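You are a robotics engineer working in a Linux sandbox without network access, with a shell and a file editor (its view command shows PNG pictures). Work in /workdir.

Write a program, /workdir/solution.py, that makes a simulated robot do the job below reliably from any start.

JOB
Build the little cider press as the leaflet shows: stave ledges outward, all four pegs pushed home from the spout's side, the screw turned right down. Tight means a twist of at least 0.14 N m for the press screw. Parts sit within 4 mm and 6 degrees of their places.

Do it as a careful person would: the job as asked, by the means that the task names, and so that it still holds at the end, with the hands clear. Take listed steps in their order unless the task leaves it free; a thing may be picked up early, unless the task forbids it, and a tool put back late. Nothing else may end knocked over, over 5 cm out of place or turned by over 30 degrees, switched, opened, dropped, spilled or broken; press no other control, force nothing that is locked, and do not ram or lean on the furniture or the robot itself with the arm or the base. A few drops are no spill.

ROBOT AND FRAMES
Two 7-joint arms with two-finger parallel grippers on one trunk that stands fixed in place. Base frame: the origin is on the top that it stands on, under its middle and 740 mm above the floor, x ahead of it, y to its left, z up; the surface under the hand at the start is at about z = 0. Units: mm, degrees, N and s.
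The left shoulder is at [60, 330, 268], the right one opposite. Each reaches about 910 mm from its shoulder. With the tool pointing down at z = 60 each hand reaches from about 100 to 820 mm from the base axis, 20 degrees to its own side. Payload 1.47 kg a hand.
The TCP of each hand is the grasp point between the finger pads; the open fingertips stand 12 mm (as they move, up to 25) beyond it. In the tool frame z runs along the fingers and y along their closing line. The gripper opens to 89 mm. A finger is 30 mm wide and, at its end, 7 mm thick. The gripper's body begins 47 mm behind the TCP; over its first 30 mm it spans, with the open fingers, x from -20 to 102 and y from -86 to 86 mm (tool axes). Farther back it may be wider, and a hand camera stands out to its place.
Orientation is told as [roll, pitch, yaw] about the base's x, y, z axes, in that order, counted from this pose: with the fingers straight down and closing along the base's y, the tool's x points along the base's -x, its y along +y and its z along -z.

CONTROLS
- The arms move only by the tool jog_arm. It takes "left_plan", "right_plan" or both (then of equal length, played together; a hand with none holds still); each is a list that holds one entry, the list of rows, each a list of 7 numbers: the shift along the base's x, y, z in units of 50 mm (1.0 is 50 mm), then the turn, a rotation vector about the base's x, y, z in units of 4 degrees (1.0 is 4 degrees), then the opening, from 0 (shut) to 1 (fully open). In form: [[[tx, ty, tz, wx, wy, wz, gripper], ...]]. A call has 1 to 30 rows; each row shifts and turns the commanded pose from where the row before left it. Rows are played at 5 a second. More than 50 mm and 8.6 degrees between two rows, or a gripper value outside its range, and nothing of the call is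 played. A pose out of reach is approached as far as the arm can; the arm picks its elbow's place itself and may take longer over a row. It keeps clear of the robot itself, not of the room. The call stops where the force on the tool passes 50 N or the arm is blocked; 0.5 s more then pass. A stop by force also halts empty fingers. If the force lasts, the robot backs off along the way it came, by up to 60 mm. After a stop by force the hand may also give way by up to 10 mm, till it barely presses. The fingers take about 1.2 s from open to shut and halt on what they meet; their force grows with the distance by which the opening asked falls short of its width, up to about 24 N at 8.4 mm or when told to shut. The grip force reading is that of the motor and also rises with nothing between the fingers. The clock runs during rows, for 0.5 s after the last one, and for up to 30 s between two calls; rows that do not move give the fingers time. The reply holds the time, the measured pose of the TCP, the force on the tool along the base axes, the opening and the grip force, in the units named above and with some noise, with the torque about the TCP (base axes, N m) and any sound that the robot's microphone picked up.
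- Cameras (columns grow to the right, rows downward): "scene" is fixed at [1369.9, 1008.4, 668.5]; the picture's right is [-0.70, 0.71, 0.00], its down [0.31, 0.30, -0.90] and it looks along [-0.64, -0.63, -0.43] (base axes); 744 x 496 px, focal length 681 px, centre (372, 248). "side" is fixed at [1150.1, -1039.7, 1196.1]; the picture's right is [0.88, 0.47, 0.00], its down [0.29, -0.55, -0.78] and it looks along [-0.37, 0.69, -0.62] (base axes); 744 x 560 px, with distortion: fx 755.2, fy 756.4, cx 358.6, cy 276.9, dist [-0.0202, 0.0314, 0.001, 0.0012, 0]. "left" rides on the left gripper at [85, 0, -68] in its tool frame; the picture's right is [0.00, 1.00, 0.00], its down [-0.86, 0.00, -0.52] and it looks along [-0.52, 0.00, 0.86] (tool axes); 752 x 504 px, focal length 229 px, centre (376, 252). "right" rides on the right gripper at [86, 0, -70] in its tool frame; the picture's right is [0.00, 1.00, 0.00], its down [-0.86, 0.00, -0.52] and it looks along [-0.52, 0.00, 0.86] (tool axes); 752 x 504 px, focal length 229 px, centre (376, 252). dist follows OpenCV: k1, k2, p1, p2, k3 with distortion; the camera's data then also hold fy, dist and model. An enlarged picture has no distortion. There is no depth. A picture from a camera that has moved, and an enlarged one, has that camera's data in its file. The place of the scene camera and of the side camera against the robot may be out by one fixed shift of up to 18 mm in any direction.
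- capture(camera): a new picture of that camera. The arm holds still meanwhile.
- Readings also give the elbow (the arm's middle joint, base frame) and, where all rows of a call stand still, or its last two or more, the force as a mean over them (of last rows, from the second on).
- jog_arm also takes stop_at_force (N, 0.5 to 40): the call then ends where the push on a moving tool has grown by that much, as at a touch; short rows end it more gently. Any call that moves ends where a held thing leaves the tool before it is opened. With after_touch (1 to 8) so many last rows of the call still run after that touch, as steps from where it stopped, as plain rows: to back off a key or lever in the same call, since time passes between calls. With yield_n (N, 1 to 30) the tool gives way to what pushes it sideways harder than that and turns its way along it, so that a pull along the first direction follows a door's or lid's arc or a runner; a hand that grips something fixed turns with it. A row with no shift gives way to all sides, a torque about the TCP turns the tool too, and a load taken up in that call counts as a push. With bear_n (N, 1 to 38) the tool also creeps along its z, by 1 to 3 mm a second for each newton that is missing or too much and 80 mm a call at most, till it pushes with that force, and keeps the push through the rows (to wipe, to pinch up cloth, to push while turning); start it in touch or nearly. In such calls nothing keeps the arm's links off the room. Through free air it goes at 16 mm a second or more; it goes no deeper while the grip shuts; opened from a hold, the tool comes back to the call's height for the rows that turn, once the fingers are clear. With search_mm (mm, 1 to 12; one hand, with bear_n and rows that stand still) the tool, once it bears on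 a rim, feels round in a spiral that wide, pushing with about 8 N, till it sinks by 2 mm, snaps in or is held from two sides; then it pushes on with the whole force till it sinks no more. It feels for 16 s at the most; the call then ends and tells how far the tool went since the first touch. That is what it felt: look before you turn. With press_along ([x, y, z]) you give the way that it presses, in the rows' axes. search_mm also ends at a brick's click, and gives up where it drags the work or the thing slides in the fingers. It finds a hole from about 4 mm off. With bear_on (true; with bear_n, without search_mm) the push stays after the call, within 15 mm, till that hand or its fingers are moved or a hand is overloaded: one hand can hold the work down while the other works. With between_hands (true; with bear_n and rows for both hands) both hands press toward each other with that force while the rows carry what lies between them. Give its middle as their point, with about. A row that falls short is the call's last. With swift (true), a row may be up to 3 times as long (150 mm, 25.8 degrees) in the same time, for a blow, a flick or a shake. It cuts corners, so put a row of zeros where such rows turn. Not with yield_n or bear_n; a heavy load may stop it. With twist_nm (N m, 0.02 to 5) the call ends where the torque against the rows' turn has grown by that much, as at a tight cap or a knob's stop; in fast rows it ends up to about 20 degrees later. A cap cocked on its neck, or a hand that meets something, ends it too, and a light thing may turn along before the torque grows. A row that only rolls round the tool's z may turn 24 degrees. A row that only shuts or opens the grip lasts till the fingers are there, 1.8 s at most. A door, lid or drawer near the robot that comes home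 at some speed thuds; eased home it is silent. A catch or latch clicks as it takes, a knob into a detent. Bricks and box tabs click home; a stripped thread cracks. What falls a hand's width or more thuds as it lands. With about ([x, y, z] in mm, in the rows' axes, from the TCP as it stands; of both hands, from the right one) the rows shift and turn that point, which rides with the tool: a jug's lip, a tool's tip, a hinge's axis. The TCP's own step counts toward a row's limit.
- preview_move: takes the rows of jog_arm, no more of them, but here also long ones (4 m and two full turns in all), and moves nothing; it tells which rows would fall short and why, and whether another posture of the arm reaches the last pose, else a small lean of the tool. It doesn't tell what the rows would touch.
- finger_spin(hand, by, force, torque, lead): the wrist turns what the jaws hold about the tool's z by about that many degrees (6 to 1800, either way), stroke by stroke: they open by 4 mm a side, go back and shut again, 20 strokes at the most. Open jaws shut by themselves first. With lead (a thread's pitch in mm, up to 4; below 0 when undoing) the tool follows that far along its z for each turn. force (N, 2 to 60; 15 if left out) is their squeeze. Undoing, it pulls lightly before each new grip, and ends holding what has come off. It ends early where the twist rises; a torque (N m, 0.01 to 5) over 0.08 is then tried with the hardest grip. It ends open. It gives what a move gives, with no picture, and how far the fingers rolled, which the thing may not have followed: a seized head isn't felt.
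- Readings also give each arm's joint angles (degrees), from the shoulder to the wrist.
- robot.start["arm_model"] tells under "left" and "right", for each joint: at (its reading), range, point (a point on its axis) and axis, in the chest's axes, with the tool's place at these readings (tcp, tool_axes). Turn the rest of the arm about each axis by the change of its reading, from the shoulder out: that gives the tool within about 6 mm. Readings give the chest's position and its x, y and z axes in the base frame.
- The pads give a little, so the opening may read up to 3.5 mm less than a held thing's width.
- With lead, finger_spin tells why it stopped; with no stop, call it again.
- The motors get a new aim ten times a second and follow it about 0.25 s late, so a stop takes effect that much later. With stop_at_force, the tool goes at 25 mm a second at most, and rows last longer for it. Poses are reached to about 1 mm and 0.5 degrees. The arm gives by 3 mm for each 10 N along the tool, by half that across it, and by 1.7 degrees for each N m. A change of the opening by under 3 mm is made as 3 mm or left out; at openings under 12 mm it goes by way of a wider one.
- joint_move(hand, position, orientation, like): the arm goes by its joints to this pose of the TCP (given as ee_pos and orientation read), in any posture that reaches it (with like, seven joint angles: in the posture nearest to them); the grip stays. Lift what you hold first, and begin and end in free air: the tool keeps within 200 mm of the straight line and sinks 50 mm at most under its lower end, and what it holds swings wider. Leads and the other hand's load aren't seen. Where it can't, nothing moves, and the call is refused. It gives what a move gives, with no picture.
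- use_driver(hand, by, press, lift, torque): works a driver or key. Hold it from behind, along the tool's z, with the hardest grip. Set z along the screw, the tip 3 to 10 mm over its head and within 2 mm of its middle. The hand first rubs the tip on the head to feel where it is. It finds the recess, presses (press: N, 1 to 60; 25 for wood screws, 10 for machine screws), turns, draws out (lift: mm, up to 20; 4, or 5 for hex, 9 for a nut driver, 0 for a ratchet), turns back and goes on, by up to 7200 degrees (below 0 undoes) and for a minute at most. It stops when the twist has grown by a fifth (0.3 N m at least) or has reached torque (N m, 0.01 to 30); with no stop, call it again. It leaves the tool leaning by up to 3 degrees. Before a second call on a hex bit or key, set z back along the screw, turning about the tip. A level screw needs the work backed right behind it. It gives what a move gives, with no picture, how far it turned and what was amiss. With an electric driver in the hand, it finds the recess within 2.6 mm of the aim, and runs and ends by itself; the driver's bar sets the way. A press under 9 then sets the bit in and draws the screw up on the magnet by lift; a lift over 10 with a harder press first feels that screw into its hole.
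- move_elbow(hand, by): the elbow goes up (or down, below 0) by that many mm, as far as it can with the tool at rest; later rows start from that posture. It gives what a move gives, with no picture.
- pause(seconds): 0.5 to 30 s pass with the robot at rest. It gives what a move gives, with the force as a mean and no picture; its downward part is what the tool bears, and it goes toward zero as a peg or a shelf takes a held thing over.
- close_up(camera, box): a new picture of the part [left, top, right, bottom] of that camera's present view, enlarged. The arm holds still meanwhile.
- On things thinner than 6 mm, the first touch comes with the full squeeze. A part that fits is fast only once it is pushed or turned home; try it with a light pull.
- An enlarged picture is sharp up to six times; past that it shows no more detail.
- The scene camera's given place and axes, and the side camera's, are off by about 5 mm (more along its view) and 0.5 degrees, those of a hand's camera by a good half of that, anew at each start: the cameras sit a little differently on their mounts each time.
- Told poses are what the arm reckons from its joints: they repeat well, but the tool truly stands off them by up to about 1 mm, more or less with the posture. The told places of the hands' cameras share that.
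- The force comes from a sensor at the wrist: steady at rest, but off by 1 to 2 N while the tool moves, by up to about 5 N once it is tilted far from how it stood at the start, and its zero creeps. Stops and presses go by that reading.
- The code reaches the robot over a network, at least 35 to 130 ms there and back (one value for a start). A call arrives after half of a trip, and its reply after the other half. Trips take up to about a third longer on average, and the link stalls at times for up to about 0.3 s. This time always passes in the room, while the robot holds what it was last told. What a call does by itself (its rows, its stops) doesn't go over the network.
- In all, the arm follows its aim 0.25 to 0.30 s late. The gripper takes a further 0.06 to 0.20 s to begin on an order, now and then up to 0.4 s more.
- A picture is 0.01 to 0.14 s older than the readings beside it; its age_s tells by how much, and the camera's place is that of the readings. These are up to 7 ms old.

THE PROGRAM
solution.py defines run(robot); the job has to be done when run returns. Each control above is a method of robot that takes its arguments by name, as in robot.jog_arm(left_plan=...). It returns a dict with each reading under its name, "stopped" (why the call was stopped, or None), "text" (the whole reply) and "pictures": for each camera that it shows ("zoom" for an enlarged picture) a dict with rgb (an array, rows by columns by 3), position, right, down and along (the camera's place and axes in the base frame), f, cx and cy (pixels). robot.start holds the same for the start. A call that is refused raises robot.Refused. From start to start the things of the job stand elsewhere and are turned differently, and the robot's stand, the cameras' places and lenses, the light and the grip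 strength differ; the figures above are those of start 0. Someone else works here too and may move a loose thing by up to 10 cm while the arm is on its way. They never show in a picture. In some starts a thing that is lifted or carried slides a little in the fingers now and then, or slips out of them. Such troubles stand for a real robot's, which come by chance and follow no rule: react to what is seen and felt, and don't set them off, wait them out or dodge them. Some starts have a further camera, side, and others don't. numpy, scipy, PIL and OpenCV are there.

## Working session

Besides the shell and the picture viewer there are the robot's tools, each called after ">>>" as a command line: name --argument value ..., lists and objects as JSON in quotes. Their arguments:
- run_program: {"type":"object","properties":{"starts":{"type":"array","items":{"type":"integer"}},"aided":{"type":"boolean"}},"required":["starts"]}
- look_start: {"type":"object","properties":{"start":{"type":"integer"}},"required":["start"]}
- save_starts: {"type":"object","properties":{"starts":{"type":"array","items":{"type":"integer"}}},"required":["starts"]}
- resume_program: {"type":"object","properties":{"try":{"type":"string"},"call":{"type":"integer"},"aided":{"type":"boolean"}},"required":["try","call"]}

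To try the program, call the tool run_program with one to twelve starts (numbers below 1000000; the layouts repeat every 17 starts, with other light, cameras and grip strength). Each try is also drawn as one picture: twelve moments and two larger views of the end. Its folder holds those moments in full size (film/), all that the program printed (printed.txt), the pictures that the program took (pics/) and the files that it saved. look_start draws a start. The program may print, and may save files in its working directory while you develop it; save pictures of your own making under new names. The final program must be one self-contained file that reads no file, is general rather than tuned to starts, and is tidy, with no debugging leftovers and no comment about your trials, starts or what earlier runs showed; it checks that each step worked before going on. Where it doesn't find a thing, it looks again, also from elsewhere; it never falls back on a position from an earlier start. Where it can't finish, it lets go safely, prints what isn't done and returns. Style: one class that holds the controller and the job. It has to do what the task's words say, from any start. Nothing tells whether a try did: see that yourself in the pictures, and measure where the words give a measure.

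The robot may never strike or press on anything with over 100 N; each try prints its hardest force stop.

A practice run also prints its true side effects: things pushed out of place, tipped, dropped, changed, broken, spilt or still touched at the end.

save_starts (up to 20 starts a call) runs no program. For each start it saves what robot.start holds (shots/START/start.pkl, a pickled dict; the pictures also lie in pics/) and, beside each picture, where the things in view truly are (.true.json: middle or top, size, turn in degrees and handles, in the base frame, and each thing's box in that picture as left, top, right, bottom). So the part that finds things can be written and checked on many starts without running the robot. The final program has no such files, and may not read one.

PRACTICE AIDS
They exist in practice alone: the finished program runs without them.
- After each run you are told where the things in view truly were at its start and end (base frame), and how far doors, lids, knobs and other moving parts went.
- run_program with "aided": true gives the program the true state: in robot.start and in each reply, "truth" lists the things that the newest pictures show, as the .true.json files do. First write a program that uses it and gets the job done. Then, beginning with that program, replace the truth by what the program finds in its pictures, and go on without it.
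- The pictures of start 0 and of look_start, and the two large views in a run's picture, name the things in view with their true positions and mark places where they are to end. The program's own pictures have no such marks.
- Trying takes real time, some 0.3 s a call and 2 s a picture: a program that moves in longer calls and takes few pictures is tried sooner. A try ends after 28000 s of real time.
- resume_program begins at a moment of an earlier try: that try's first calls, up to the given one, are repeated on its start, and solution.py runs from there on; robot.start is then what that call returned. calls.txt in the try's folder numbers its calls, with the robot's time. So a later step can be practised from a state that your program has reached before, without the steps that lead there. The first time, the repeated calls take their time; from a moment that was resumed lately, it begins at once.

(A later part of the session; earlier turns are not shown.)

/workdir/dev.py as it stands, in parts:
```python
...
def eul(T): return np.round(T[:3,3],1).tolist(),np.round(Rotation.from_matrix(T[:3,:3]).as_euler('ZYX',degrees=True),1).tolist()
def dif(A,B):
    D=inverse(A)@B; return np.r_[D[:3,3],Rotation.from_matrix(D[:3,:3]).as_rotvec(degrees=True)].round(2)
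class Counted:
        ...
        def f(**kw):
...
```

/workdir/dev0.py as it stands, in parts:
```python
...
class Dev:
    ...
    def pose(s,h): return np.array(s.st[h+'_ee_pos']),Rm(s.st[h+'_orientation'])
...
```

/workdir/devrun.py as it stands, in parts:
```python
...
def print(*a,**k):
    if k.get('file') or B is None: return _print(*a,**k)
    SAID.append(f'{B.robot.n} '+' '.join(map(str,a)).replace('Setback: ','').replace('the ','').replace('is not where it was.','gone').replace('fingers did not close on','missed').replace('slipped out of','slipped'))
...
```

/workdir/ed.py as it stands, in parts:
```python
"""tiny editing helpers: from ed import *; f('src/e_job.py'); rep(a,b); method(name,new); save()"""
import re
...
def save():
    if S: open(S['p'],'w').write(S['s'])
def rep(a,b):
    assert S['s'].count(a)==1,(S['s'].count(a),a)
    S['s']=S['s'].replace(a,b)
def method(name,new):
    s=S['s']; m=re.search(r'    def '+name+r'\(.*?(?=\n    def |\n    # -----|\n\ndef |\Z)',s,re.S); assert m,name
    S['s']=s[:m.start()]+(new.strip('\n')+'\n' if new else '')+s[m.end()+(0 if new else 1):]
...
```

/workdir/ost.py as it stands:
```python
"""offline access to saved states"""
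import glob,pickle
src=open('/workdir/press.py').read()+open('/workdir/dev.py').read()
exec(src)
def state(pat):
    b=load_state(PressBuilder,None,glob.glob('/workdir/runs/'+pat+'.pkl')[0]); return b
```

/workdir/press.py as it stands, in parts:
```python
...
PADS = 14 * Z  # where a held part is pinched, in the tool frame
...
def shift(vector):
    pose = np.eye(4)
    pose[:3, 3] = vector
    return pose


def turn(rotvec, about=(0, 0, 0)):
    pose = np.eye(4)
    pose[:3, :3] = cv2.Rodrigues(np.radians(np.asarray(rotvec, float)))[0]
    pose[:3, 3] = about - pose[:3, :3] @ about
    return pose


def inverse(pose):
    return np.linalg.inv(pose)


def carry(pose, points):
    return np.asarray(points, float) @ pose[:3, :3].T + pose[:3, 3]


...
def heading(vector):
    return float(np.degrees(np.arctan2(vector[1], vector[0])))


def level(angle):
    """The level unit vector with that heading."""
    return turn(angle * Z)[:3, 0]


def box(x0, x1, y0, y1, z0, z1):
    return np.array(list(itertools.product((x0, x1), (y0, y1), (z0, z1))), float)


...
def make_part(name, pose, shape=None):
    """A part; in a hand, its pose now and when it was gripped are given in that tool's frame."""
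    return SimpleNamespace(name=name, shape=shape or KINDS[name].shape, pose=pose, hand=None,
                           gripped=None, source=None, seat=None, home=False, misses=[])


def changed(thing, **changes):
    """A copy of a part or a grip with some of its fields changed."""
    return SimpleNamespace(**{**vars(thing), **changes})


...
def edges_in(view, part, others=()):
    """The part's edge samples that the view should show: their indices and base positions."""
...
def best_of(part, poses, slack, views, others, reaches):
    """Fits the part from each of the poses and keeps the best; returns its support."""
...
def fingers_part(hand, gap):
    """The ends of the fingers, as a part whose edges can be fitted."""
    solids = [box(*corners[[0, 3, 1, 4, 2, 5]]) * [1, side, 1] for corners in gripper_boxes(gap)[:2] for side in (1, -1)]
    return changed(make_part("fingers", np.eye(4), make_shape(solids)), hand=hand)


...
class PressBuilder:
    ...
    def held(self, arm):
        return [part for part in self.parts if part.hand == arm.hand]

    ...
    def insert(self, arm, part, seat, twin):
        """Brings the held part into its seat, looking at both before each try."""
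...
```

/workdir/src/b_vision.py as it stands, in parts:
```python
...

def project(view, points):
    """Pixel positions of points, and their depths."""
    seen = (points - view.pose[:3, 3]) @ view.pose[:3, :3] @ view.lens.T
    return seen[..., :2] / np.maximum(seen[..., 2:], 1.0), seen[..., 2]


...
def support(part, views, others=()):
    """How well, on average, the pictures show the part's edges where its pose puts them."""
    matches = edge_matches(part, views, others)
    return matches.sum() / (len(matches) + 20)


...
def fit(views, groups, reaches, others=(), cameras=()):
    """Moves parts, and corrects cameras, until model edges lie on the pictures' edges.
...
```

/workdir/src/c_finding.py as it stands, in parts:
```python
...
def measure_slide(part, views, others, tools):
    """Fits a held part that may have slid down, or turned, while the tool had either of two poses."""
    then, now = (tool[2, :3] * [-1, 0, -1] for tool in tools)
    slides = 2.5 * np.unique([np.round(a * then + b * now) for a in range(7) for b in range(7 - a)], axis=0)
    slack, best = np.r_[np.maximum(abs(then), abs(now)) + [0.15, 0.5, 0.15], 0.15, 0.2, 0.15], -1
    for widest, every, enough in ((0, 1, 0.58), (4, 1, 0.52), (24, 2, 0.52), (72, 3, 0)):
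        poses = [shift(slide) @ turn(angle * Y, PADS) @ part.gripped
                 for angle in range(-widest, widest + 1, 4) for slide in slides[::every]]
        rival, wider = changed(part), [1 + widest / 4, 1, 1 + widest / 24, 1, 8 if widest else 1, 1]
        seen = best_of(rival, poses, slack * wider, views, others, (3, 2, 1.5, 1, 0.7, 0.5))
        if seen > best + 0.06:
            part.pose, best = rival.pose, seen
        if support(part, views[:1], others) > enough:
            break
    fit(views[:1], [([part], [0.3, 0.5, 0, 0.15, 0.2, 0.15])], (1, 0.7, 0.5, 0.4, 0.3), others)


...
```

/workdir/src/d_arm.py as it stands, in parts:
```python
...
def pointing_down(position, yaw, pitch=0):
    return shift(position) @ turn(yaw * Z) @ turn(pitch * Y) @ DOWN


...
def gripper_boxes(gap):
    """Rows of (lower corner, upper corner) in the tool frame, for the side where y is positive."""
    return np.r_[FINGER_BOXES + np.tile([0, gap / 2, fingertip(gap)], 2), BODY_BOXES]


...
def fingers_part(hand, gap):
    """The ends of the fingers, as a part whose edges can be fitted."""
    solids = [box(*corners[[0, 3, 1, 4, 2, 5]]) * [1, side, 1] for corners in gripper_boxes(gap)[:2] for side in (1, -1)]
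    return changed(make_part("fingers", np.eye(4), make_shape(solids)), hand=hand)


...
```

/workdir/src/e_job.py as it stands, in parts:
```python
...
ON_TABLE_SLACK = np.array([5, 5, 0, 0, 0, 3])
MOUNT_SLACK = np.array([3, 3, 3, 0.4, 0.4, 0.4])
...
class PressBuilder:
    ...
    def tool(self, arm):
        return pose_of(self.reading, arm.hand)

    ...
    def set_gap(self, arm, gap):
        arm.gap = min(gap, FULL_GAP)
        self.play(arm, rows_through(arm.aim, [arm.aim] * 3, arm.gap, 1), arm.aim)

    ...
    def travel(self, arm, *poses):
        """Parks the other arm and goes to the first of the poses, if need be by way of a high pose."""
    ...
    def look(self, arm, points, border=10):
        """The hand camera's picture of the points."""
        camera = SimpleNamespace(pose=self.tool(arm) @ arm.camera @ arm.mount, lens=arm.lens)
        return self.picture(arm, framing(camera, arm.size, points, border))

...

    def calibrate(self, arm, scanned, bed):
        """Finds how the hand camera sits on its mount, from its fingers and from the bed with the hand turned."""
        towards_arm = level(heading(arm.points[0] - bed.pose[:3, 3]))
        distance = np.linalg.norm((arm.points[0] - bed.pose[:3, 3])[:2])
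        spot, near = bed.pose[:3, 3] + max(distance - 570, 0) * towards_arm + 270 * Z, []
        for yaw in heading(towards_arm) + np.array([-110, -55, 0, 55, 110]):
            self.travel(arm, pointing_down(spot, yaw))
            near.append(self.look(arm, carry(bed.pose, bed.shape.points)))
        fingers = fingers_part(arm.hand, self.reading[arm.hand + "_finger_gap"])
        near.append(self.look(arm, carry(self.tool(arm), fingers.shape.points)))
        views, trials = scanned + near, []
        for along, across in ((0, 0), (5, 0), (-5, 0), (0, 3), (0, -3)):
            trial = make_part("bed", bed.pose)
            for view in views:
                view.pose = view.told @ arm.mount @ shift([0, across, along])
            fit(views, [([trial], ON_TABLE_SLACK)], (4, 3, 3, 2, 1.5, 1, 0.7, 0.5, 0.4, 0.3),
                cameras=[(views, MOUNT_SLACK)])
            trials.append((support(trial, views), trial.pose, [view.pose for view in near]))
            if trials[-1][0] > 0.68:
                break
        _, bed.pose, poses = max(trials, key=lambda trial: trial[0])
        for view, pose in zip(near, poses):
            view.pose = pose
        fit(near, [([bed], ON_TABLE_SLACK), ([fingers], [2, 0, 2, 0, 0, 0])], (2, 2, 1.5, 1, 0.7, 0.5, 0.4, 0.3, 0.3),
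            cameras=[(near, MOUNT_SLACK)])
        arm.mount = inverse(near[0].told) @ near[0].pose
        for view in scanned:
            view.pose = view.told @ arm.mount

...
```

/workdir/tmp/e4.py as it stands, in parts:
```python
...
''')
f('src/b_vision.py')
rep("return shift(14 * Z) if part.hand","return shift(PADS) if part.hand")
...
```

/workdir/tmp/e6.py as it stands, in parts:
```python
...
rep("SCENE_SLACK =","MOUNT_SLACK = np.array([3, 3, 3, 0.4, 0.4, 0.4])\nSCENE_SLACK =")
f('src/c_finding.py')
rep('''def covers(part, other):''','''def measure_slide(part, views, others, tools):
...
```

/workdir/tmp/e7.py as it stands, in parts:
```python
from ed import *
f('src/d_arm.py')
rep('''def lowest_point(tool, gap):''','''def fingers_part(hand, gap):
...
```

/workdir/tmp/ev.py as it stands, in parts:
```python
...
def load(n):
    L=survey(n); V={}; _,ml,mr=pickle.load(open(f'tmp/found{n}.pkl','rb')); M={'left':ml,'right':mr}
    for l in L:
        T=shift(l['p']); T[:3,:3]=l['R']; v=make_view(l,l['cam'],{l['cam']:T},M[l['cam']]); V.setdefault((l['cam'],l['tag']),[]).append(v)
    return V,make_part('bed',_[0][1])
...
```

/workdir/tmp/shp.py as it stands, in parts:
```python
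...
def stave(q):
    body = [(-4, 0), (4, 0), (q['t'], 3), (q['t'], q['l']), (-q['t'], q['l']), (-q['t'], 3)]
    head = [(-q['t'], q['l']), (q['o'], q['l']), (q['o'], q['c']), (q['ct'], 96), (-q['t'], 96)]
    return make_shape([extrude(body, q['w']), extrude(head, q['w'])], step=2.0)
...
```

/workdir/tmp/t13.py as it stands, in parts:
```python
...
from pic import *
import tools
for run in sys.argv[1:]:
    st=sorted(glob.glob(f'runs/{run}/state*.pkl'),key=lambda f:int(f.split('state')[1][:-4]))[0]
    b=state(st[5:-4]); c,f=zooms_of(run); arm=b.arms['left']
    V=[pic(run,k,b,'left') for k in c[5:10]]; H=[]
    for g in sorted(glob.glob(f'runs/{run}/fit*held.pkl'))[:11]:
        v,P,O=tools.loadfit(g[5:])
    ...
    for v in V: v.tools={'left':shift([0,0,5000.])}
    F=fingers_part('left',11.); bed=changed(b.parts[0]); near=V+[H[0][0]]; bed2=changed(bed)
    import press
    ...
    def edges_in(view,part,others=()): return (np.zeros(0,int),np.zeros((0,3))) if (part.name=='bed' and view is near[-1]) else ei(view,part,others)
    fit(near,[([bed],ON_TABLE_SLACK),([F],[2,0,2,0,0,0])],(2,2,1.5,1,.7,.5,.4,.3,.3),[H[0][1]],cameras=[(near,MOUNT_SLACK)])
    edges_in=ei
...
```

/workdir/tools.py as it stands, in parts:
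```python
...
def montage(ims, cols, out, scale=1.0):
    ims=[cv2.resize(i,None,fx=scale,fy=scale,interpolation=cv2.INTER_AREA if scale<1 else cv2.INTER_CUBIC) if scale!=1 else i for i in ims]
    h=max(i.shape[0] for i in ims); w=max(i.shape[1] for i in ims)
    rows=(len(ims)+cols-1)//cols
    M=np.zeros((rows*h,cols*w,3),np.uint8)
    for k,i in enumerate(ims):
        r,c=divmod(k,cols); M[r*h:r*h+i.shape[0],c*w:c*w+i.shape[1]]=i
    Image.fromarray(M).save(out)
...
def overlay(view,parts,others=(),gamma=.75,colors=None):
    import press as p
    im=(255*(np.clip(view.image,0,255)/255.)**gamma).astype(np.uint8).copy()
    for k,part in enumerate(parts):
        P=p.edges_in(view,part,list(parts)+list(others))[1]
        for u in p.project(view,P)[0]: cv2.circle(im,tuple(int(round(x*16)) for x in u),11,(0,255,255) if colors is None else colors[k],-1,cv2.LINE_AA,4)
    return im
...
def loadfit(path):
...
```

```bash
cd /workdir && cat tmp/pic.py | head -30; sed -e 's/near=V+\[H\[0\]\[0\]\]/near=V+[H[0][0]]*W/' -e 's/^import tools/import tools,os; W=int(os.environ["W"])/' -e 's/cameras=\[(near,MOUNT_SLACK)\]/cameras=[(near[:6],MOUNT_SLACK)]/' tmp/t13.py > tmp/t14.py; for w in 1 5 20; do (W=$w ./p tmp/t14.py 036_start135 036_start129 036_start121 036_start128 036_start133 036_start126 > tmp/o$w.txt 2>&1 &) ; done; sleep 60; tail -n 8 tmp/o1.txt tmp/o5.txt tmp/o20.txt
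```

```text
"""views from the pics folder: pic('035_start105',597)"""
import sys; sys.path.insert(0,'/workdir')
from tools import *
from ost import *
def zooms_of(run):
    calls=[int(l.split()[0]) for l in open(f'/workdir/runs/{run}/calls.txt') if l.strip().endswith('close_up')]
    files=sorted(glob.glob(f'/workdir/runs/{run}/pics/*_zoom.png'),key=lambda f:int(os.path.basename(f).split('_')[0]))
    return calls,files
if __name__=='__main__':
    c,f=zooms_of(sys.argv[1]); print(len(c),len(f),c[:5],[os.path.basename(x) for x in f[:5]],c[-3:],[os.path.basename(x) for x in f[-3:]]); print(open(f[-1][:-3]+'json').read()[:600])
def pic(run,call,b,hand):
    c,f=zooms_of(run); p=f[c.index(call)]; J=json.load(open(p[:-3]+'json')); J['rgb']=np.array(Image.open(p).convert('RGB'))
    arm=b.arms[hand]; v=make_view(J,hand,mount=arm.mount); v.tools={hand:v.told@inverse(arm.camera)}; return v
==> tmp/o1.txt <==
start135 [ 1.73  2.21  1.51 -0.03  0.04 -0.05] 0.781 F [ 0.34  0.   -1.27] 0.52 held [-0.26  0.59  0.11 -0.01]
start129 [ 1.29  1.57 -3.58 -0.15  0.01  0.04] 0.779 F [ 1.41  0.   -1.47] 0.51 held [-0.02  0.73  0.1  -0.01]
start121 [-2.91 -0.98 -5.84  0.06 -0.08  0.06] 0.771 F [-1.33 -0.   -0.09] 0.58 held [-0.11  0.11  0.01  0.  ]
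start128 [-1.24  3.15  1.01 -0.24 -0.08 -0.32] 0.799 F [-1.61 -0.    0.24] 0.58 held [-0.04  0.15 -0.1   0.02]
start133 [-0.65 -3.24 -4.3  -0.03  0.12 -0.37] 0.806 F [-1.48  0.    0.62] 0.59 held [-0.05  0.01 -0.05  0.01]
start126 [-1.06 -1.46 -2.27 -0.01 -0.02 -0.16] 0.811 F [-0.66 -0.    0.15] 0.59 held [-0.08 -0.1   0.04 -0.03]

==> tmp/o5.txt <==
start135 [ 1.82  2.36  1.55 -0.    0.03 -0.04] 0.781 F [ 2.04  0.   -2.47] 0.54 held [-0.27  0.64  0.11 -0.02]
start129 [ 1.6   1.48 -3.58 -0.17 -0.06  0.04] 0.779 F [ 3.72 -0.   -4.36] 0.56 held [-0.01  0.9   0.12 -0.02]
start121 [-3.45 -0.77 -5.76  0.1   0.02  0.06] 0.769 F [-3.48  0.    1.72] 0.6 held [-0.13 -0.15  0.    0.  ]
start128 [-1.26  2.96  0.99 -0.28 -0.08 -0.32] 0.799 F [-1.67 -0.    0.41] 0.58 held [-0.03  0.16 -0.1   0.02]
start133 [-0.57 -3.91 -4.39 -0.16  0.11 -0.38] 0.807 F [-2.39  0.    1.3 ] 0.57 held [ 0.03  0.07 -0.07  0.01]
start126 [-1.37 -1.34 -2.25  0.01  0.03 -0.15] 0.811 F [-2.19  0.    1.57] 0.6 held [-0.1  -0.28  0.03 -0.03]

==> tmp/o20.txt <==
start135 [ 2.02  2.53  1.62  0.03 -0.02 -0.02] 0.781 F [ 2.57 -0.   -3.21] 0.55 held [-0.27  0.74  0.11 -0.02]
start129 [ 1.63  1.16 -3.61 -0.23 -0.07  0.05] 0.779 F [ 4.09  0.   -4.47] 0.56 held [ 0.02  0.9   0.12 -0.02]
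start121 [-3.56 -0.32 -5.56  0.19  0.06  0.05] 0.764 F [-4.32 -0.    2.01] 0.6 held [-0.18 -0.16  0.01  0.01]
start128 [-1.69  2.46  0.97 -0.37  0.03 -0.38] 0.798 F [-2.72  0.    1.94] 0.6 held [ 0.08 -0.02 -0.08  0.01]
start133 [-0.47 -4.58 -4.57 -0.29  0.09 -0.29] 0.796 F [-2.17  0.    1.58] 0.57 held [ 0.06  0.07 -0.08  0.02]
start126 [-1.39 -1.11 -2.21  0.06  0.04 -0.15] 0.808 F [-2.43 -0.    1.66] 0.6 held [-0.14 -0.3   0.03 -0.03]
```

```bash
cd /workdir && grep -n "def overlay" -A22 tools.py | head -50; grep -n "def montage" -A12 tools.py | head -20; cat > tmp/t15.py <<'E'
import sys; sys.path.insert(0,'tmp')
from pic import *
import tools
ims=[]
for run in sys.argv[1:]:
    H=[]
    for g in sorted(glob.glob(f'runs/{run}/fit*held.pkl'))[:11]:
        v,P,O=tools.loadfit(g[5:])
        if P[0].hand=='left': H.append((v[0],P[0],O))
    v,q,O=H[0]
    st=sorted(glob.glob(f'runs/{run}/state*.pkl'),key=lambda f:int(f.split('state')[1][:-4]))[0]
    b=state(st[5:-4]); arm=b.arms['left']
    F=fingers_part('left',11.)
    print(run, dif(np.eye(4),arm.mount), v.lens[0,0], v.image.shape)
    r=changed(q,pose=q.before)
    ims.append(tools.overlay(v,[F,r]))
for i,im in enumerate(ims): Image.fromarray(np.uint8(im)).save(f'tmp/v{i}.png') if isinstance(im,np.ndarray) else im.save(f'tmp/v{i}.png')
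E
./p tmp/t15.py 036_start129 036_start133
```

```text
21:def overlay(view,parts,others=(),gamma=.75,colors=None):
22-    import press as p
23-    im=(255*(np.clip(view.image,0,255)/255.)**gamma).astype(np.uint8).copy()
24-    for k,part in enumerate(parts):
25-        P=p.edges_in(view,part,list(parts)+list(others))[1]
26-        for u in p.project(view,P)[0]: cv2.circle(im,tuple(int(round(x*16)) for x in u),11,(0,255,255) if colors is None else colors[k],-1,cv2.LINE_AA,4)
27-    return im
28-def heat(z): return np.ascontiguousarray(cv2.applyColorMap(np.clip((z+15)*255/140,0,255).astype(np.uint8),cv2.COLORMAP_TURBO)[...,::-1])
29-def loadfit(path):
30-    import press as p
31-    from types import SimpleNamespace as NS
32-    V,(P,O)=pickle.load(open(glob.glob('/workdir/runs/'+path)[0],'rb'))
33-    views=[NS(**{**v,'image':cv2.GaussianBlur(cv2.imdecode(v['image'],1).astype(np.float32),(0,0),.7)}) for v in V]
34-    def mk(name,pose,hand):
35-        if name in('finger','gripper'): return p.gripper_part(hand,pose if name=='gripper' else 2*abs(pose[1,3]))
36-        q=p.make_part(name,pose); q.hand=hand; return q
37-    parts=[mk(n,b,h) for n,a,h,b in P]
38-    for q,x in zip(parts,P): q.before=x[1]
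39-    others=[mk(*o) for o in O if not any(o[0]==q.name and np.allclose(o[1],q.pose) for q in parts)]
40-    return views,parts,others
3:def montage(ims, cols, out, scale=1.0):
4-    ims=[cv2.resize(i,None,fx=scale,fy=scale,interpolation=cv2.INTER_AREA if scale<1 else cv2.INTER_CUBIC) if scale!=1 else i for i in ims]
5-    h=max(i.shape[0] for i in ims); w=max(i.shape[1] for i in ims)
6-    rows=(len(ims)+cols-1)//cols
7-    M=np.zeros((rows*h,cols*w,3),np.uint8)
8-    for k,i in enumerate(ims):
9-        r,c=divmod(k,cols); M[r*h:r*h+i.shape[0],c*w:c*w+i.shape[1]]=i
10-    Image.fromarray(M).save(out)
11-def start(n): return pickle.load(open(f'/workdir/shots/{n}/start.pkl','rb'))
12-def survey(n):
13-    L=pickle.load(open(glob.glob(f'/workdir/runs/01[01]_start{34+n}/log.pkl')[0],'rb'))
14-    for l in L: l['rgb']=cv2.imdecode(l['rgb'],1)
15-    return L
036_start129 [ 3.13  2.81 -3.49  0.08 -0.35  0.02] 536.2 (504, 752, 3)
036_start133 [-1.03 -3.78 -4.35 -0.13  0.13 -0.08] 526.0 (504, 752, 3)
```

```bash
cd /workdir && ./p -c "
from PIL import Image
a=[Image.open(f'tmp/v{i}.png') for i in (0,1)]
M=Image.new('RGB',(752*2,504))
for i,x in enumerate(a): M.paste(x,(752*i,0))
M.save('tmp/m1.png')"
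```

```text
(no output)
```

View /workdir/tmp/m1.png

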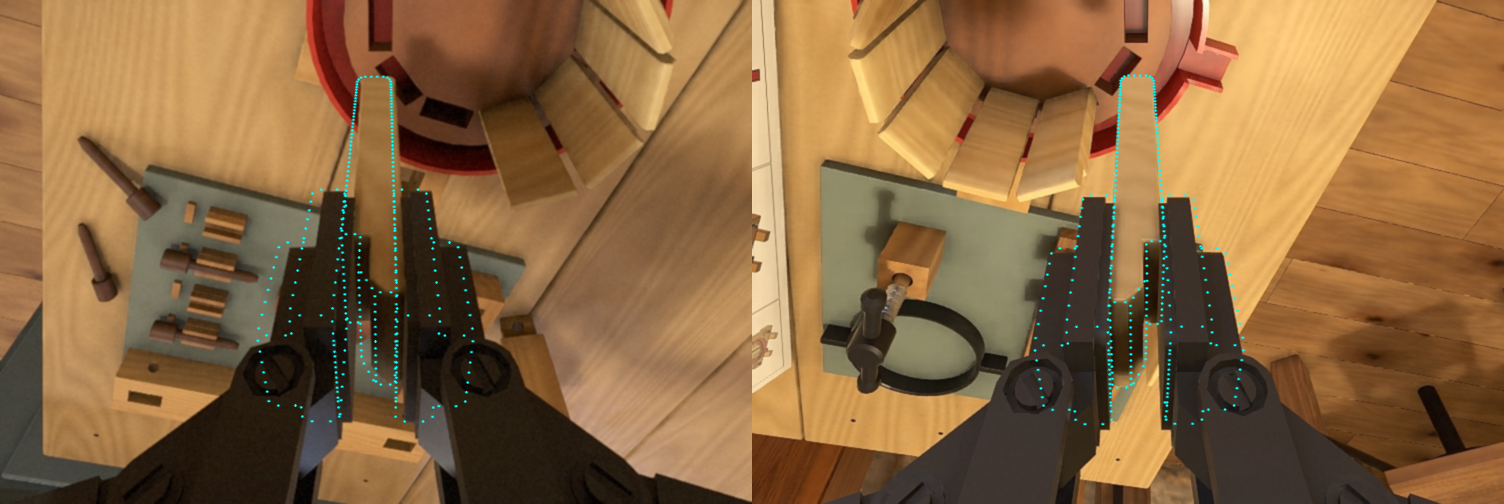

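```bash
cd /workdir && cat > tmp/t15.py <<'E'
import sys; sys.path.insert(0,'tmp')
from pic import *
import tools
ims=[]
for run in sys.argv[1:]:
    H=[]
    for g in sorted(glob.glob(f'runs/{run}/fit*held.pkl'))[:11]:
        v,P,O=tools.loadfit(g[5:])
        if P[0].hand=='left': H.append((v[0],P[0],O))
    out=[]
    for v,q,O in H[:4]:
        F=fingers_part('left',11.)
        s=best_of(F,[shift(y*Y) for y in (-3,-2,-1,0,1,2,3)],np.array([1,2,1,0,0,0]),[v],[q],(1.5,1,.7,.5,.4,.3))
        r=changed(q); r.pose=shift([0,0,(q.pose@inverse(q.before))[2,3]])@q.before
        best_of(r,[shift(y*Y)@r.pose for y in(-2,-1,0,1,2)],np.array([.5,1,1,.2,.2,.2]),[v],O,(1.5,1,.7,.5,.4,.3))
        out.append(np.r_[F.pose[:3,3],s,dif(shift(PADS),r.pose@inverse(q.before)@shift(PADS))[[1,3,5]]].round(2))
    print(run); print(np.array(out))
    ims.append(tools.overlay(v,[F,r])[40:400,200:560])
tools.montage(ims,2,'tmp/m1.png',2)
E
./p tmp/t15.py 036_start129 036_start135
```

```text
036_start129
[[-0.45  2.31  0.07  0.56  1.78  0.16 -0.02]
 [-0.48  2.32  0.04  0.53  1.57  0.16 -0.03]
 [-0.69  2.17  0.23  0.57  1.36  0.11 -0.01]
 [-0.44  2.4   0.14  0.53  1.78  0.2  -0.03]]
036_start135
[[-0.36  1.25  0.37  0.59  1.2   0.1  -0.02]
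 [-0.43  1.34  0.43  0.59  1.15  0.15 -0.02]
 [-0.4   1.38  0.37  0.57  1.09  0.18 -0.03]
 [-0.38  1.39  0.4   0.57  1.1   0.16 -0.03]]
```

View /workdir/tmp/m1.png

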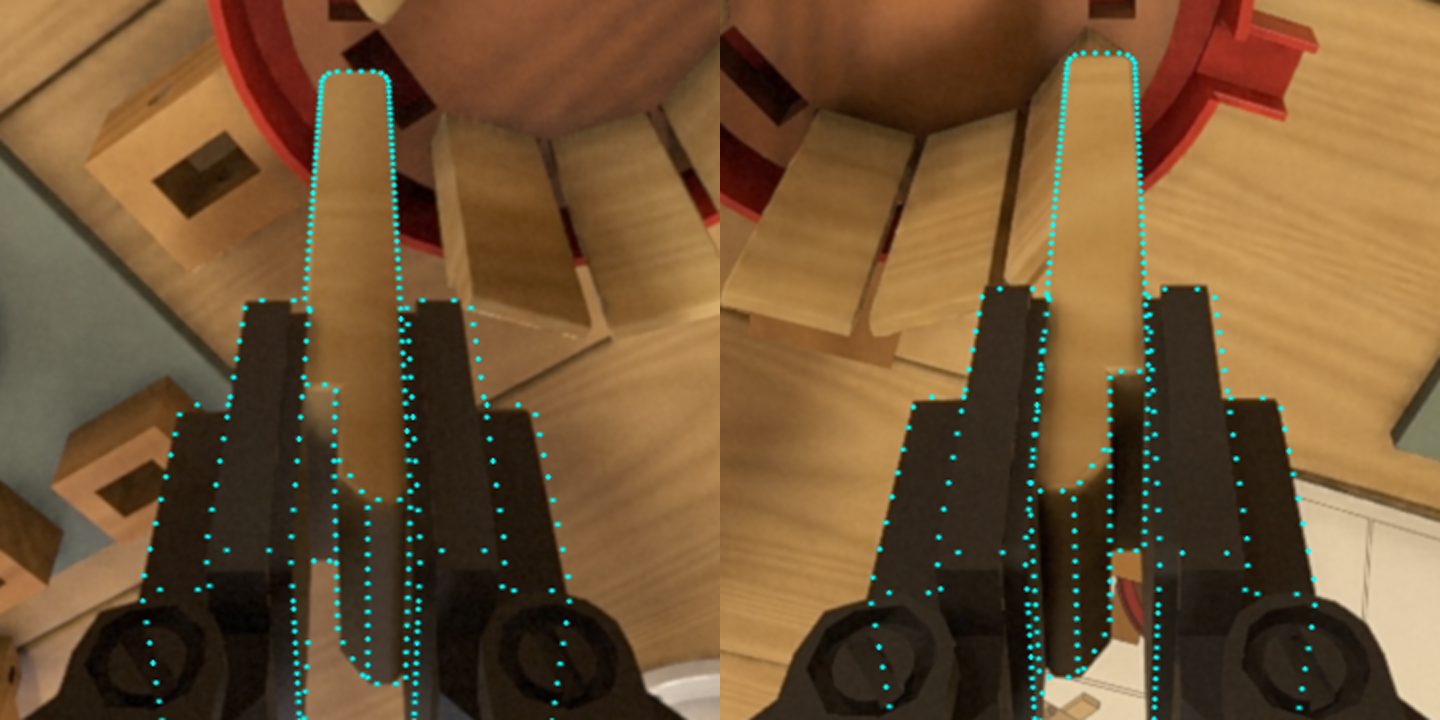

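```bash
cd /workdir && ls runs/036_start129 | head -12; cat devrun.py | head -90; cat > tmp/t16.py <<'E'
import sys; sys.path.insert(0,'tmp')
from pic import *
import tools
ims=[]
for run in sys.argv[1:]:
  for hand in ('left','right'):
    R=[];Fs=[]
    for g in sorted(glob.glob(f'runs/{run}/fit*held.pkl'))[:11]:
        v,P,O=tools.loadfit(g[5:]); q=P[0]
        if q.hand==hand:
            r=changed(q); r.pose=shift([0,0,(q.pose@inverse(q.before))[2,3]])@q.before
            best_of(r,[shift(y*Y)@r.pose for y in(-2,-1,0,1,2)],np.array([.5,1,1,.2,.2,.2]),v[:1],O,(1.5,1,.7,.5,.4,.3))
            R.append(dif(shift(PADS),r.pose@inverse(q.before)@shift(PADS))[1])
    for g in sorted(glob.glob(f'runs/{run}/fit*stave.pkl')+glob.glob(f'runs/{run}/fit*measure*.pkl')+glob.glob(f'runs/{run}/fit*inspect*.pkl'))[:11]:
        V,(P0,O0)=pickle.load(open(g,'rb'))
        v,P,O=tools.loadfit(g[5:])
        if v[0].camera!=hand or len(v)<2: continue
        gap=[o[1] for o in O0 if o[0]=='gripper'][0]
        F=fingers_part(hand,gap)
        s=best_of(F,[shift(y*Y) for y in (-3,-2,-1,0,1,2,3)],np.array([1,2,1,0,0,0]),v[1:2],[],(1.5,1,.7,.5,.4,.3))
        Fs.append(np.r_[F.pose[:3,3],s,len(edges_in(v[1],F)[0]),gap]); last=(v[1],F)
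    if R: print(run,hand,'held y',np.round(np.median(R),2),len(R),'fingers',np.median(Fs,0).round(2) if Fs else None, np.std(Fs,0).round(2)[1] if Fs else None)
  if Fs or R: ims.append(tools.overlay(last[0],[last[1]]))
tools.montage(ims[:4],2,'tmp/m1.png',1)
E
./p tmp/t16.py 036_start129 036_start135 036_start121 036_start128 036_start133 036_start126 2>&1 | tail -20
```

```text
calls.txt
film
film.png
fit0016_scan.pkl
fit0042_scan.pkl
fit0053_scan.pkl
fit0081_scan.pkl
fit0092_scan.pkl
fit0103_scan.pkl
fit0104_scene.pkl
fit0109_inspect.pkl
fit0120_held.pkl
B=None; SAID=[]; _print=print
def print(*a,**k):
    if k.get('file') or B is None: return _print(*a,**k)
    SAID.append(f'{B.robot.n} '+' '.join(map(str,a)).replace('Setback: ','').replace('the ','').replace('is not where it was.','gone').replace('fingers did not close on','missed').replace('slipped out of','slipped'))
def say(b,*a): L(b.robot.n,*a)
def L(*a): print('#',*a,file=B.robot.log,flush=True)
def snap(views,parts,others,who):
    keep(B,views,([(p.name,a,p.hand,p.pose.copy()) for p,a in parts],[pack(o) for o in others]),who)
    L(' fit',who,*[f"{p.name} {dif(a,p.pose)} s{'/'.join(f'{support(p,[v],list(others)):.2f}' for v in views)}" for p,a in parts])
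_bl=best_lookalike
def best_lookalike(part,views,others,*a):
    r=_bl(part,views,others,*a); part.support=r; return r
_me=measure
def measure(part,views,others,rng):
    a=part.pose; r=_me(part,views,others,rng); snap(views,[(part,a)],others,'inspect'); return r
_bo=best_of
def best_of(part,*a):
    r=_bo(part,*a); part.fitted=part.pose; return r
import contextlib
@contextlib.contextmanager
def zooms(s):
    V=[]; zm=s.zoom; own='zoom' in s.__dict__; s.zoom=lambda *x:(V.append(zm(*x)),V[-1])[1]
    try: yield V
    finally:
        if own: s.zoom=zm
        else: del s.zoom
class Dev(PressBuilder):
    def inspect(s,arm,part,grip):
        L('inspect',part.name,eul(part.pose),arm.hand,'grip',eul(grip.pose),grip.width); return super().inspect(arm,part,grip)
    def measure_held(s,arm,part,guides):
        t=time.time()
        with zooms(s) as V: super().measure_held(arm,part,guides)
        keep(s,V,([(part.name,part.gripped,part.hand,part.pose.copy())],[pack(o) for o in s.blockers(arm)]),'held')
        D=part.pose@inverse(part.gripped)
        L(' fit held',part.name,dif(shift(14*Z),D@shift(14*Z)),'s'+'/'.join(f'{support(part,[v],s.blockers(arm)):.2f}' for v in V),f'{time.time()-t:.0f}s')
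    def measure_guides(s,arm,guides,views):
        a=[g.pose for g in guides]
        try: super().measure_guides(arm,guides,views)
        finally:
            if guides: L(' fit guide',guides[0].name,dif(a[0],guides[0].pose),f'{support(guides[0],views,s.blockers(arm)):.2f}')
    def enter(s,arm,part,seat,twin,tip):
        r=super().enter(arm,part,seat,twin,tip); L(' enter',r,dif(s.seated(seat,seat.short,twin),s.tool(arm)@part.pose)); return r
    def calibrate_scene(s,bed):
        with zooms(s) as V: super().calibrate_scene(bed)
        V[0].pose=s.scene.pose; snap(V,[(bed,bed.pose)],[],'scene'); L(' scene',dif(s.scene.told,s.scene.pose))
    def sits(s,arm,part,seat):
        a=part.pose
        with zooms(s) as V: r=super().sits(arm,part,seat)
        q=changed(part,pose=part.fitted); O=[o for o in s.blockers(arm) if o is not part]
        snap(V,[(q,a)],O,'sits'); L(' sits',r,'short',round(s.shortfall(q,seat),1) if seat.host else dif(s.seated(seat),q.pose)); return r
    def swing(s,arm,poses):
        r=super().swing(arm,poses)
        if not r: L(' no swing',arm.hand,eul(arm.aim),eul(poses[0]))
        return r
    def put(s,c,part):
        L('put',part.name,c.arm.hand,'cost',round(c.cost,1),[i for i,x in enumerate(SEATS) if x is c.seat] or eul(c.seat.pose)); super().put(c,part)
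    def survey_again(s,spot):
        if s.robot.n-s.n0>CFG.get('calls',1100): raise RuntimeError('out of calls')
        t=time.time(); old=list(s.parts); super().survey_again(spot)
        say(s,'survey_again',spot.round(),'new',[(p.name,eul(p.pose),round(getattr(p,'support',-1),2)) for p in s.parts if not any(p is o for o in old)],'missing',s.missing_parts(),round(time.time()-t))
    def check_in(s,scan,part,others):
        if part.seat and part.name=='stave':
            oo=[o for o in others if o is not part]; q=changed(part); fc=visible_edges(part.shape,carry(inverse(part.pose),scan.view.pose[:3,3]))
            L(' stave',np.array([len(edges_in(scan.view,part,oo)[0])/len(fc),best_of(q,[part.pose],slack_of(part,.2),scan.views,oo,(1.5,1,.7)),likeness(scan,tone_mask(scan,'light'),part.shape,q.pose[None],400)[0]]))
        super().check_in(scan,part,others)
    def scan(s,arm,position):
        sc=super().scan(arm,position); keep(s,sc.views,([],[pack(p) for p in s.parts]),'scan'); return sc
    def set_aside(s,part,seats): say(s,'aside',part.name); super().set_aside(part,seats)
    def survey(s):
        t=time.time(); super().survey(); say(s,'survey',round(time.time()-t),s.missing_parts())
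        for p in s.parts: L('  found',p.name,eul(p.pose),round(p.support,2))
    def work(s):
        save_state(s,[p.name for p in s.parts if p.seat][-1:])
        if sum(p.seat is not None for p in s.parts)>=CFG.get('parts',99) or s.robot.n-s.n0>CFG.get('calls',1100) or s.setbacks>CFG.get('setbacks',6): s.setbacks=99; return
        try: return super().work()
        except Exception as e: L('EXC',e); raise
if os.path.exists('/workdir/devx.py'): exec(open('/workdir/devx.py').read())
def run(robot):
    global B
    t=time.time()
    if robot.start['clock']==0: B=Dev(Counted(robot))
    else: B=load_state(Dev,robot,CFG['state'])
    B.n0=B.robot.n
    try: B.build()
    except Exception: traceback.print_exc(limit=-3,file=sys.stdout)
    save_state(B,'end'); _print('; '.join(SAID)[-420:]); _print('placed',sum(p.seat is not None for p in B.parts),'real',round(time.time()-t))
036_start129 left held y 1.78 5 fingers [-0.05  1.93 -0.32  0.59 54.   20.  ] 0.01
036_start129 right held y -0.5 6 fingers [ 0.05 -0.4  -0.6   0.56 50.   20.  ] 0.01
036_start135 left held y 1.15 6 fingers [ 0.56  1.16 -0.29  0.59 53.   20.  ] 0.05
036_start135 right held y -0.14 5 fingers [ 0.25 -0.25 -0.3   0.51 52.   20.  ] 0.01
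036_start121 left held y -0.0 6 fingers [ 0.11  0.06 -0.52  0.52 51.   19.9 ] 0.25
036_start121 right held y 0.17 5 fingers [ 0.27  0.28 -0.49  0.56 52.   19.9 ] 0.01
036_start128 left held y -0.02 6 fingers [ 0.08 -0.08 -0.47  0.56 56.   19.9 ] 0.02
036_start128 right held y 0.14 5 fingers [ 0.14  0.12 -0.46  0.54 44.   19.9 ] 0.04
036_start133 left held y -0.52 4 fingers [ 0.35 -0.57 -0.22  0.54 52.   20.  ] 1.03
036_start133 right held y -0.15 7 fingers [ 0.05 -0.21 -0.5   0.57 51.   20.  ] 0.02
036_start126 left held y 0.0 2 fingers [ 0.4   0.1  -0.46  0.61 52.   18.5 ] 0.0
036_start126 right held y -0.2 9 fingers [ 0.34 -0.24 -0.4   0.5  52.   20.  ] 0.02
```

```bash
cd /workdir && cat ed.py | head -30; cat tmp/t10.py; cat > tmp/e1.py <<'E'
from ed import *
f('src/e_job.py')
method('calibrate','''    def calibrate(self, arm, scanned, bed):
        """Finds how the hand camera sits on its mount, from the bed with the hand turned and from its fingers."""
        towards_arm = level(heading(arm.points[0] - bed.pose[:3, 3]))
        distance = np.linalg.norm((arm.points[0] - bed.pose[:3, 3])[:2])
        spot, near, own = bed.pose[:3, 3] + max(distance - 570, 0) * towards_arm + 270 * Z, [], []
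        self.set_gap(arm, 20)
        for yaw in heading(towards_arm) + np.array([-110, -55, 0, 55, 110]):
            self.travel(arm, pointing_down(spot, yaw))
            fingers = fingers_part(arm.hand, self.reading[arm.hand + "_finger_gap"])
            near.append(self.look(arm, carry(bed.pose, bed.shape.points)))
            own.append(self.look(arm, carry(self.tool(arm), fingers.shape.points)))
        views, trials = scanned + near, []
        for along, across in ((0, 0), (5, 0), (-5, 0), (0, 3), (0, -3)):
            trial = make_part("bed", bed.pose)
            remount(views, arm.mount @ shift([0, across, along]))
            fit(views, [([trial], ON_TABLE_SLACK)], (4, 3, 3, 2, 1.5, 1, 0.7, 0.5, 0.4, 0.3),
                cameras=[(views, MOUNT_SLACK)])
            trials.append((support(trial, views), trial.pose, inverse(near[0].told) @ near[0].pose))
            if trials[-1][0] > 0.68:
                break
        _, bed.pose, arm.mount = max(trials, key=lambda trial: trial[0])
        remount(own, arm.mount)
        if best_of(fingers, [shift(y * Y) for y in range(-3, 4)], [1, 2, 1, 0, 0, 0], own, [],
                   (1.5, 1, 0.7, 0.5, 0.4, 0.3)) > 0.4:
            about_bed = turn(-np.degrees(fingers.pose[1, 3] / 220) * X, 230 * Z)
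            arm.mount = inverse(arm.camera) @ about_bed @ arm.camera @ arm.mount
        remount(scanned, arm.mount)
''')
save()
f('src/b_vision.py')
rep('''def project(view, points):''','''def remount(views, mount):
    for view in views:
        view.pose = view.told @ mount


def project(view, points):''')
save()
f('src/c_finding.py')
rep("+ [0.15, 0.5, 0.15], 0.15, 0.2, 0.15], -1","+ [0.15, 0.2, 0.15], 0.15, 0.2, 0.15], -1")
save()
f('src/d_arm.py')
rep('''    solids = [box(*corners[[0, 3, 1, 4, 2, 5]]) * [1, side, 1] for corners in gripper_boxes(gap)[:2] for side in (1, -1)]
''','''    solids = [box(*corners[[0, 3, 1, 4, 2, 5]]) * [1, side, 1]
              for corners in gripper_boxes(gap)[:2] for side in (1, -1)]
''')
save()
E
./p tmp/e1.py && ./p build.py
```

```text
"""tiny editing helpers: from ed import *; f('src/e_job.py'); rep(a,b); method(name,new); save()"""
import re
S={}
def f(path):
    save(); S['p']=path; S['s']=open(path).read()
def save():
    if S: open(S['p'],'w').write(S['s'])
def rep(a,b):
    assert S['s'].count(a)==1,(S['s'].count(a),a)
    S['s']=S['s'].replace(a,b)
def method(name,new):
    s=S['s']; m=re.search(r'    def '+name+r'\(.*?(?=\n    def |\n    # -----|\n\ndef |\Z)',s,re.S); assert m,name
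    S['s']=s[:m.start()]+(new.strip('\n')+'\n' if new else '')+s[m.end()+(0 if new else 1):]
def func(name,new):
    s=S['s']; m=re.search(r'^def '+name+r'\(.*?(?=\n\n\n|\Z)',s,re.S|re.M); assert m,name
    S['s']=s[:m.start()]+new.strip('\n')+('\n' if m.end()==len(s) else '')+s[m.end()+(0 if new else 3):]
import numpy as np,press as p,tools,glob,collections,sys,pickle,time,re
from press import *
np.set_printoptions(precision=2,suppress=True,linewidth=200)
def dif(A,B):
    D=inverse(A)@B; return np.r_[D[:3,3],Rotation.from_matrix(D[:3,:3]).as_rotvec(degrees=True)].round(2)
R=collections.defaultdict(list)
for run in sorted(glob.glob('runs/'+sys.argv[1])):
  for f in sorted(glob.glob(run+'/fit*')):
    if 'inspect' in f: x=pickle.load(open(f,'rb'))[1][0][0]; src=x[3]; k=0
    if 'held' not in f: continue
    k+=1
    if k>2: continue
    V,P,O=tools.loadfit(f[5:]); q=P[0]; old=q.pose; q.gripped=q.before; t=time.time()
    measure_slide(q,V,O,[src@inverse(q.gripped),V[0].tools[q.hand]])
    d=dif(shift(PADS),q.pose@inverse(q.before)@shift(PADS)); e=dif(old,q.pose); R[q.name].append(np.r_[d,time.time()-t])
    if np.linalg.norm(e[:3])>1.2 or (q.name=='stave' and abs(d[0])>.9): print(f[9:25],q.name,k,d,'vs old',e[:3],round(support(q,V[:1],O),2),round(support(changed(q,pose=old),V[:1],O),2))
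for k,v in R.items(): print(k,len(v),np.mean(v,0),np.std(v,0))
```

```bash
cd /workdir && cat > tmp/t17.py <<'E'
from ost import *
b=state('036_start128/state435')
for p in b.parts:
    if p.hand or p.name in('upright','bed','plate'): print(p.name,p.hand,eul(p.pose),bool(p.seat))
arm=b.arms['right']; print(eul(arm.aim), b.reading['right_joint angles'], arm.shunned)
E
./p tmp/t17.py; grep -n "no swing\|^# put upright\|EXC\|inspect upright" runs/036_start128/log.txt | head -40; cat ost.py
```

```text
bed None ([486.8, 199.0, 0.1], [90.0, -0.1, 0.0]) False
plate None ([486.9, 198.9, 68.1], [90.0, -0.1, 0.0]) True
upright right ([129.5, 0.0, 95.9], [90.0, 0.0, -120.0]) False
upright None ([486.9, 80.9, 21.9], [90.0, -0.1, 0.0]) True
([227.2, 33.3, 478.0], [65.3, 0.0, 180.0]) [65.3, -8.0, -0.2, 83.8, 0.3, 104.3, 0.1] [array([[ -0.5 ,  -0.  ,   0.87, 468.63],
       [  0.  ,   1.  ,   0.  , 316.65],
       [ -0.87,   0.  ,  -0.5 , 182.46],
       [  0.  ,   0.  ,   0.  ,   1.  ]])]
404:# inspect upright ([302.6, 525.0, 2.2], [-79.2, -0.1, -0.1]) left grip ([0.0, 8.2, 164.2], [90.0, 30.0, 180.0]) 36
408:#  fit inspect upright [-0.21  0.6  -1.63  0.03  0.06 -0.1 ] s0.60/0.69
414:# put upright left cost 4.0 [12]
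430:# inspect upright ([296.0, 474.9, 22.6], [27.1, -23.3, 90.2]) right grip ([0.0, 17.6, 160.2], [90.0, 60.0, 180.0]) 36
437:#  fit inspect upright [-0.59 -0.61  0.06 -0.29 -0.14  1.36] s0.65/0.66
443:# put upright right cost 13.4 [13]
446:#  no swing right ([361.7, 328.6, 300.0], [130.4, -27.0, 152.1]) ([358.7, 316.5, 262.5], [179.9, 60.0, 179.8])
450:#  no swing right ([227.2, 33.3, 478.0], [65.3, 0.0, 180.0]) ([358.7, 316.5, 262.5], [179.9, 60.0, 179.8])
451:# EXC there is no free way for the right arm
453:# put upright right cost 6.0 [13]
455:#  no swing right ([227.2, 33.3, 478.0], [65.3, 0.0, 180.0]) ([358.7, 316.5, 262.5], [179.9, 60.0, 179.8])
459:#  no swing right ([227.5, 33.1, 478.0], [65.2, 0.0, 180.0]) ([358.7, 316.5, 262.5], [179.9, 60.0, 179.8])
460:# EXC there is no free way for the right arm
463:# put upright right cost 1.3 ([670.0, 261.0, 14.7], [0.0, 0.0, 90.0])
476:# inspect upright ([671.0, 262.0, 15.5], [0.2, 0.3, 90.0]) right grip ([0.0, 14.2, 158.2], [-90.0, -60.0, 180.0]) 36
480:#  fit inspect upright [-0.06  0.04  0.48  0.01  0.12 -0.26] s0.68/0.64
486:# put upright right cost 5.4 [13]
489:#  no swing right ([639.3, 80.2, 360.0], [-90.0, 30.0, 179.3]) ([472.3, 316.5, 250.6], [-0.1, -60.0, -179.8])
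491:#  no swing right ([639.3, 80.2, 360.0], [-90.0, 30.0, 179.3]) ([333.7, -38.4, 478.0], [46.8, 0.0, 180.0])
492:# EXC there is no free way for the right arm
494:# put upright right cost 6.0 [13]
496:#  no swing right ([639.3, 80.2, 360.0], [-90.0, 30.0, 179.3]) ([472.3, 316.5, 250.6], [-0.1, -60.0, -179.8])
498:#  no swing right ([639.3, 80.2, 360.0], [-90.0, 30.0, 179.3]) ([333.7, -38.4, 478.0], [46.8, 0.0, 180.0])
499:# EXC there is no free way for the right arm
502:# put upright right cost 1.2 ([670.0, 261.0, 14.7], [0.0, 0.0, 90.0])
515:# inspect upright ([669.9, 260.7, 15.5], [-0.2, 0.3, 89.9]) left grip ([0.0, 14.4, 37.6], [90.0, -45.0, 0.0]) 36
521:#  fit inspect upright [ 0.8  -0.94 -1.21  0.03  0.06  0.19] s0.65/0.65
527:# put upright left cost 9.5 [13]
"""offline access to saved states"""
import glob,pickle
src=open('/workdir/press.py').read()+open('/workdir/dev.py').read()
exec(src)
def state(pat):
    b=load_state(PressBuilder,None,glob.glob('/workdir/runs/'+pat+'.pkl')[0]); return b
```

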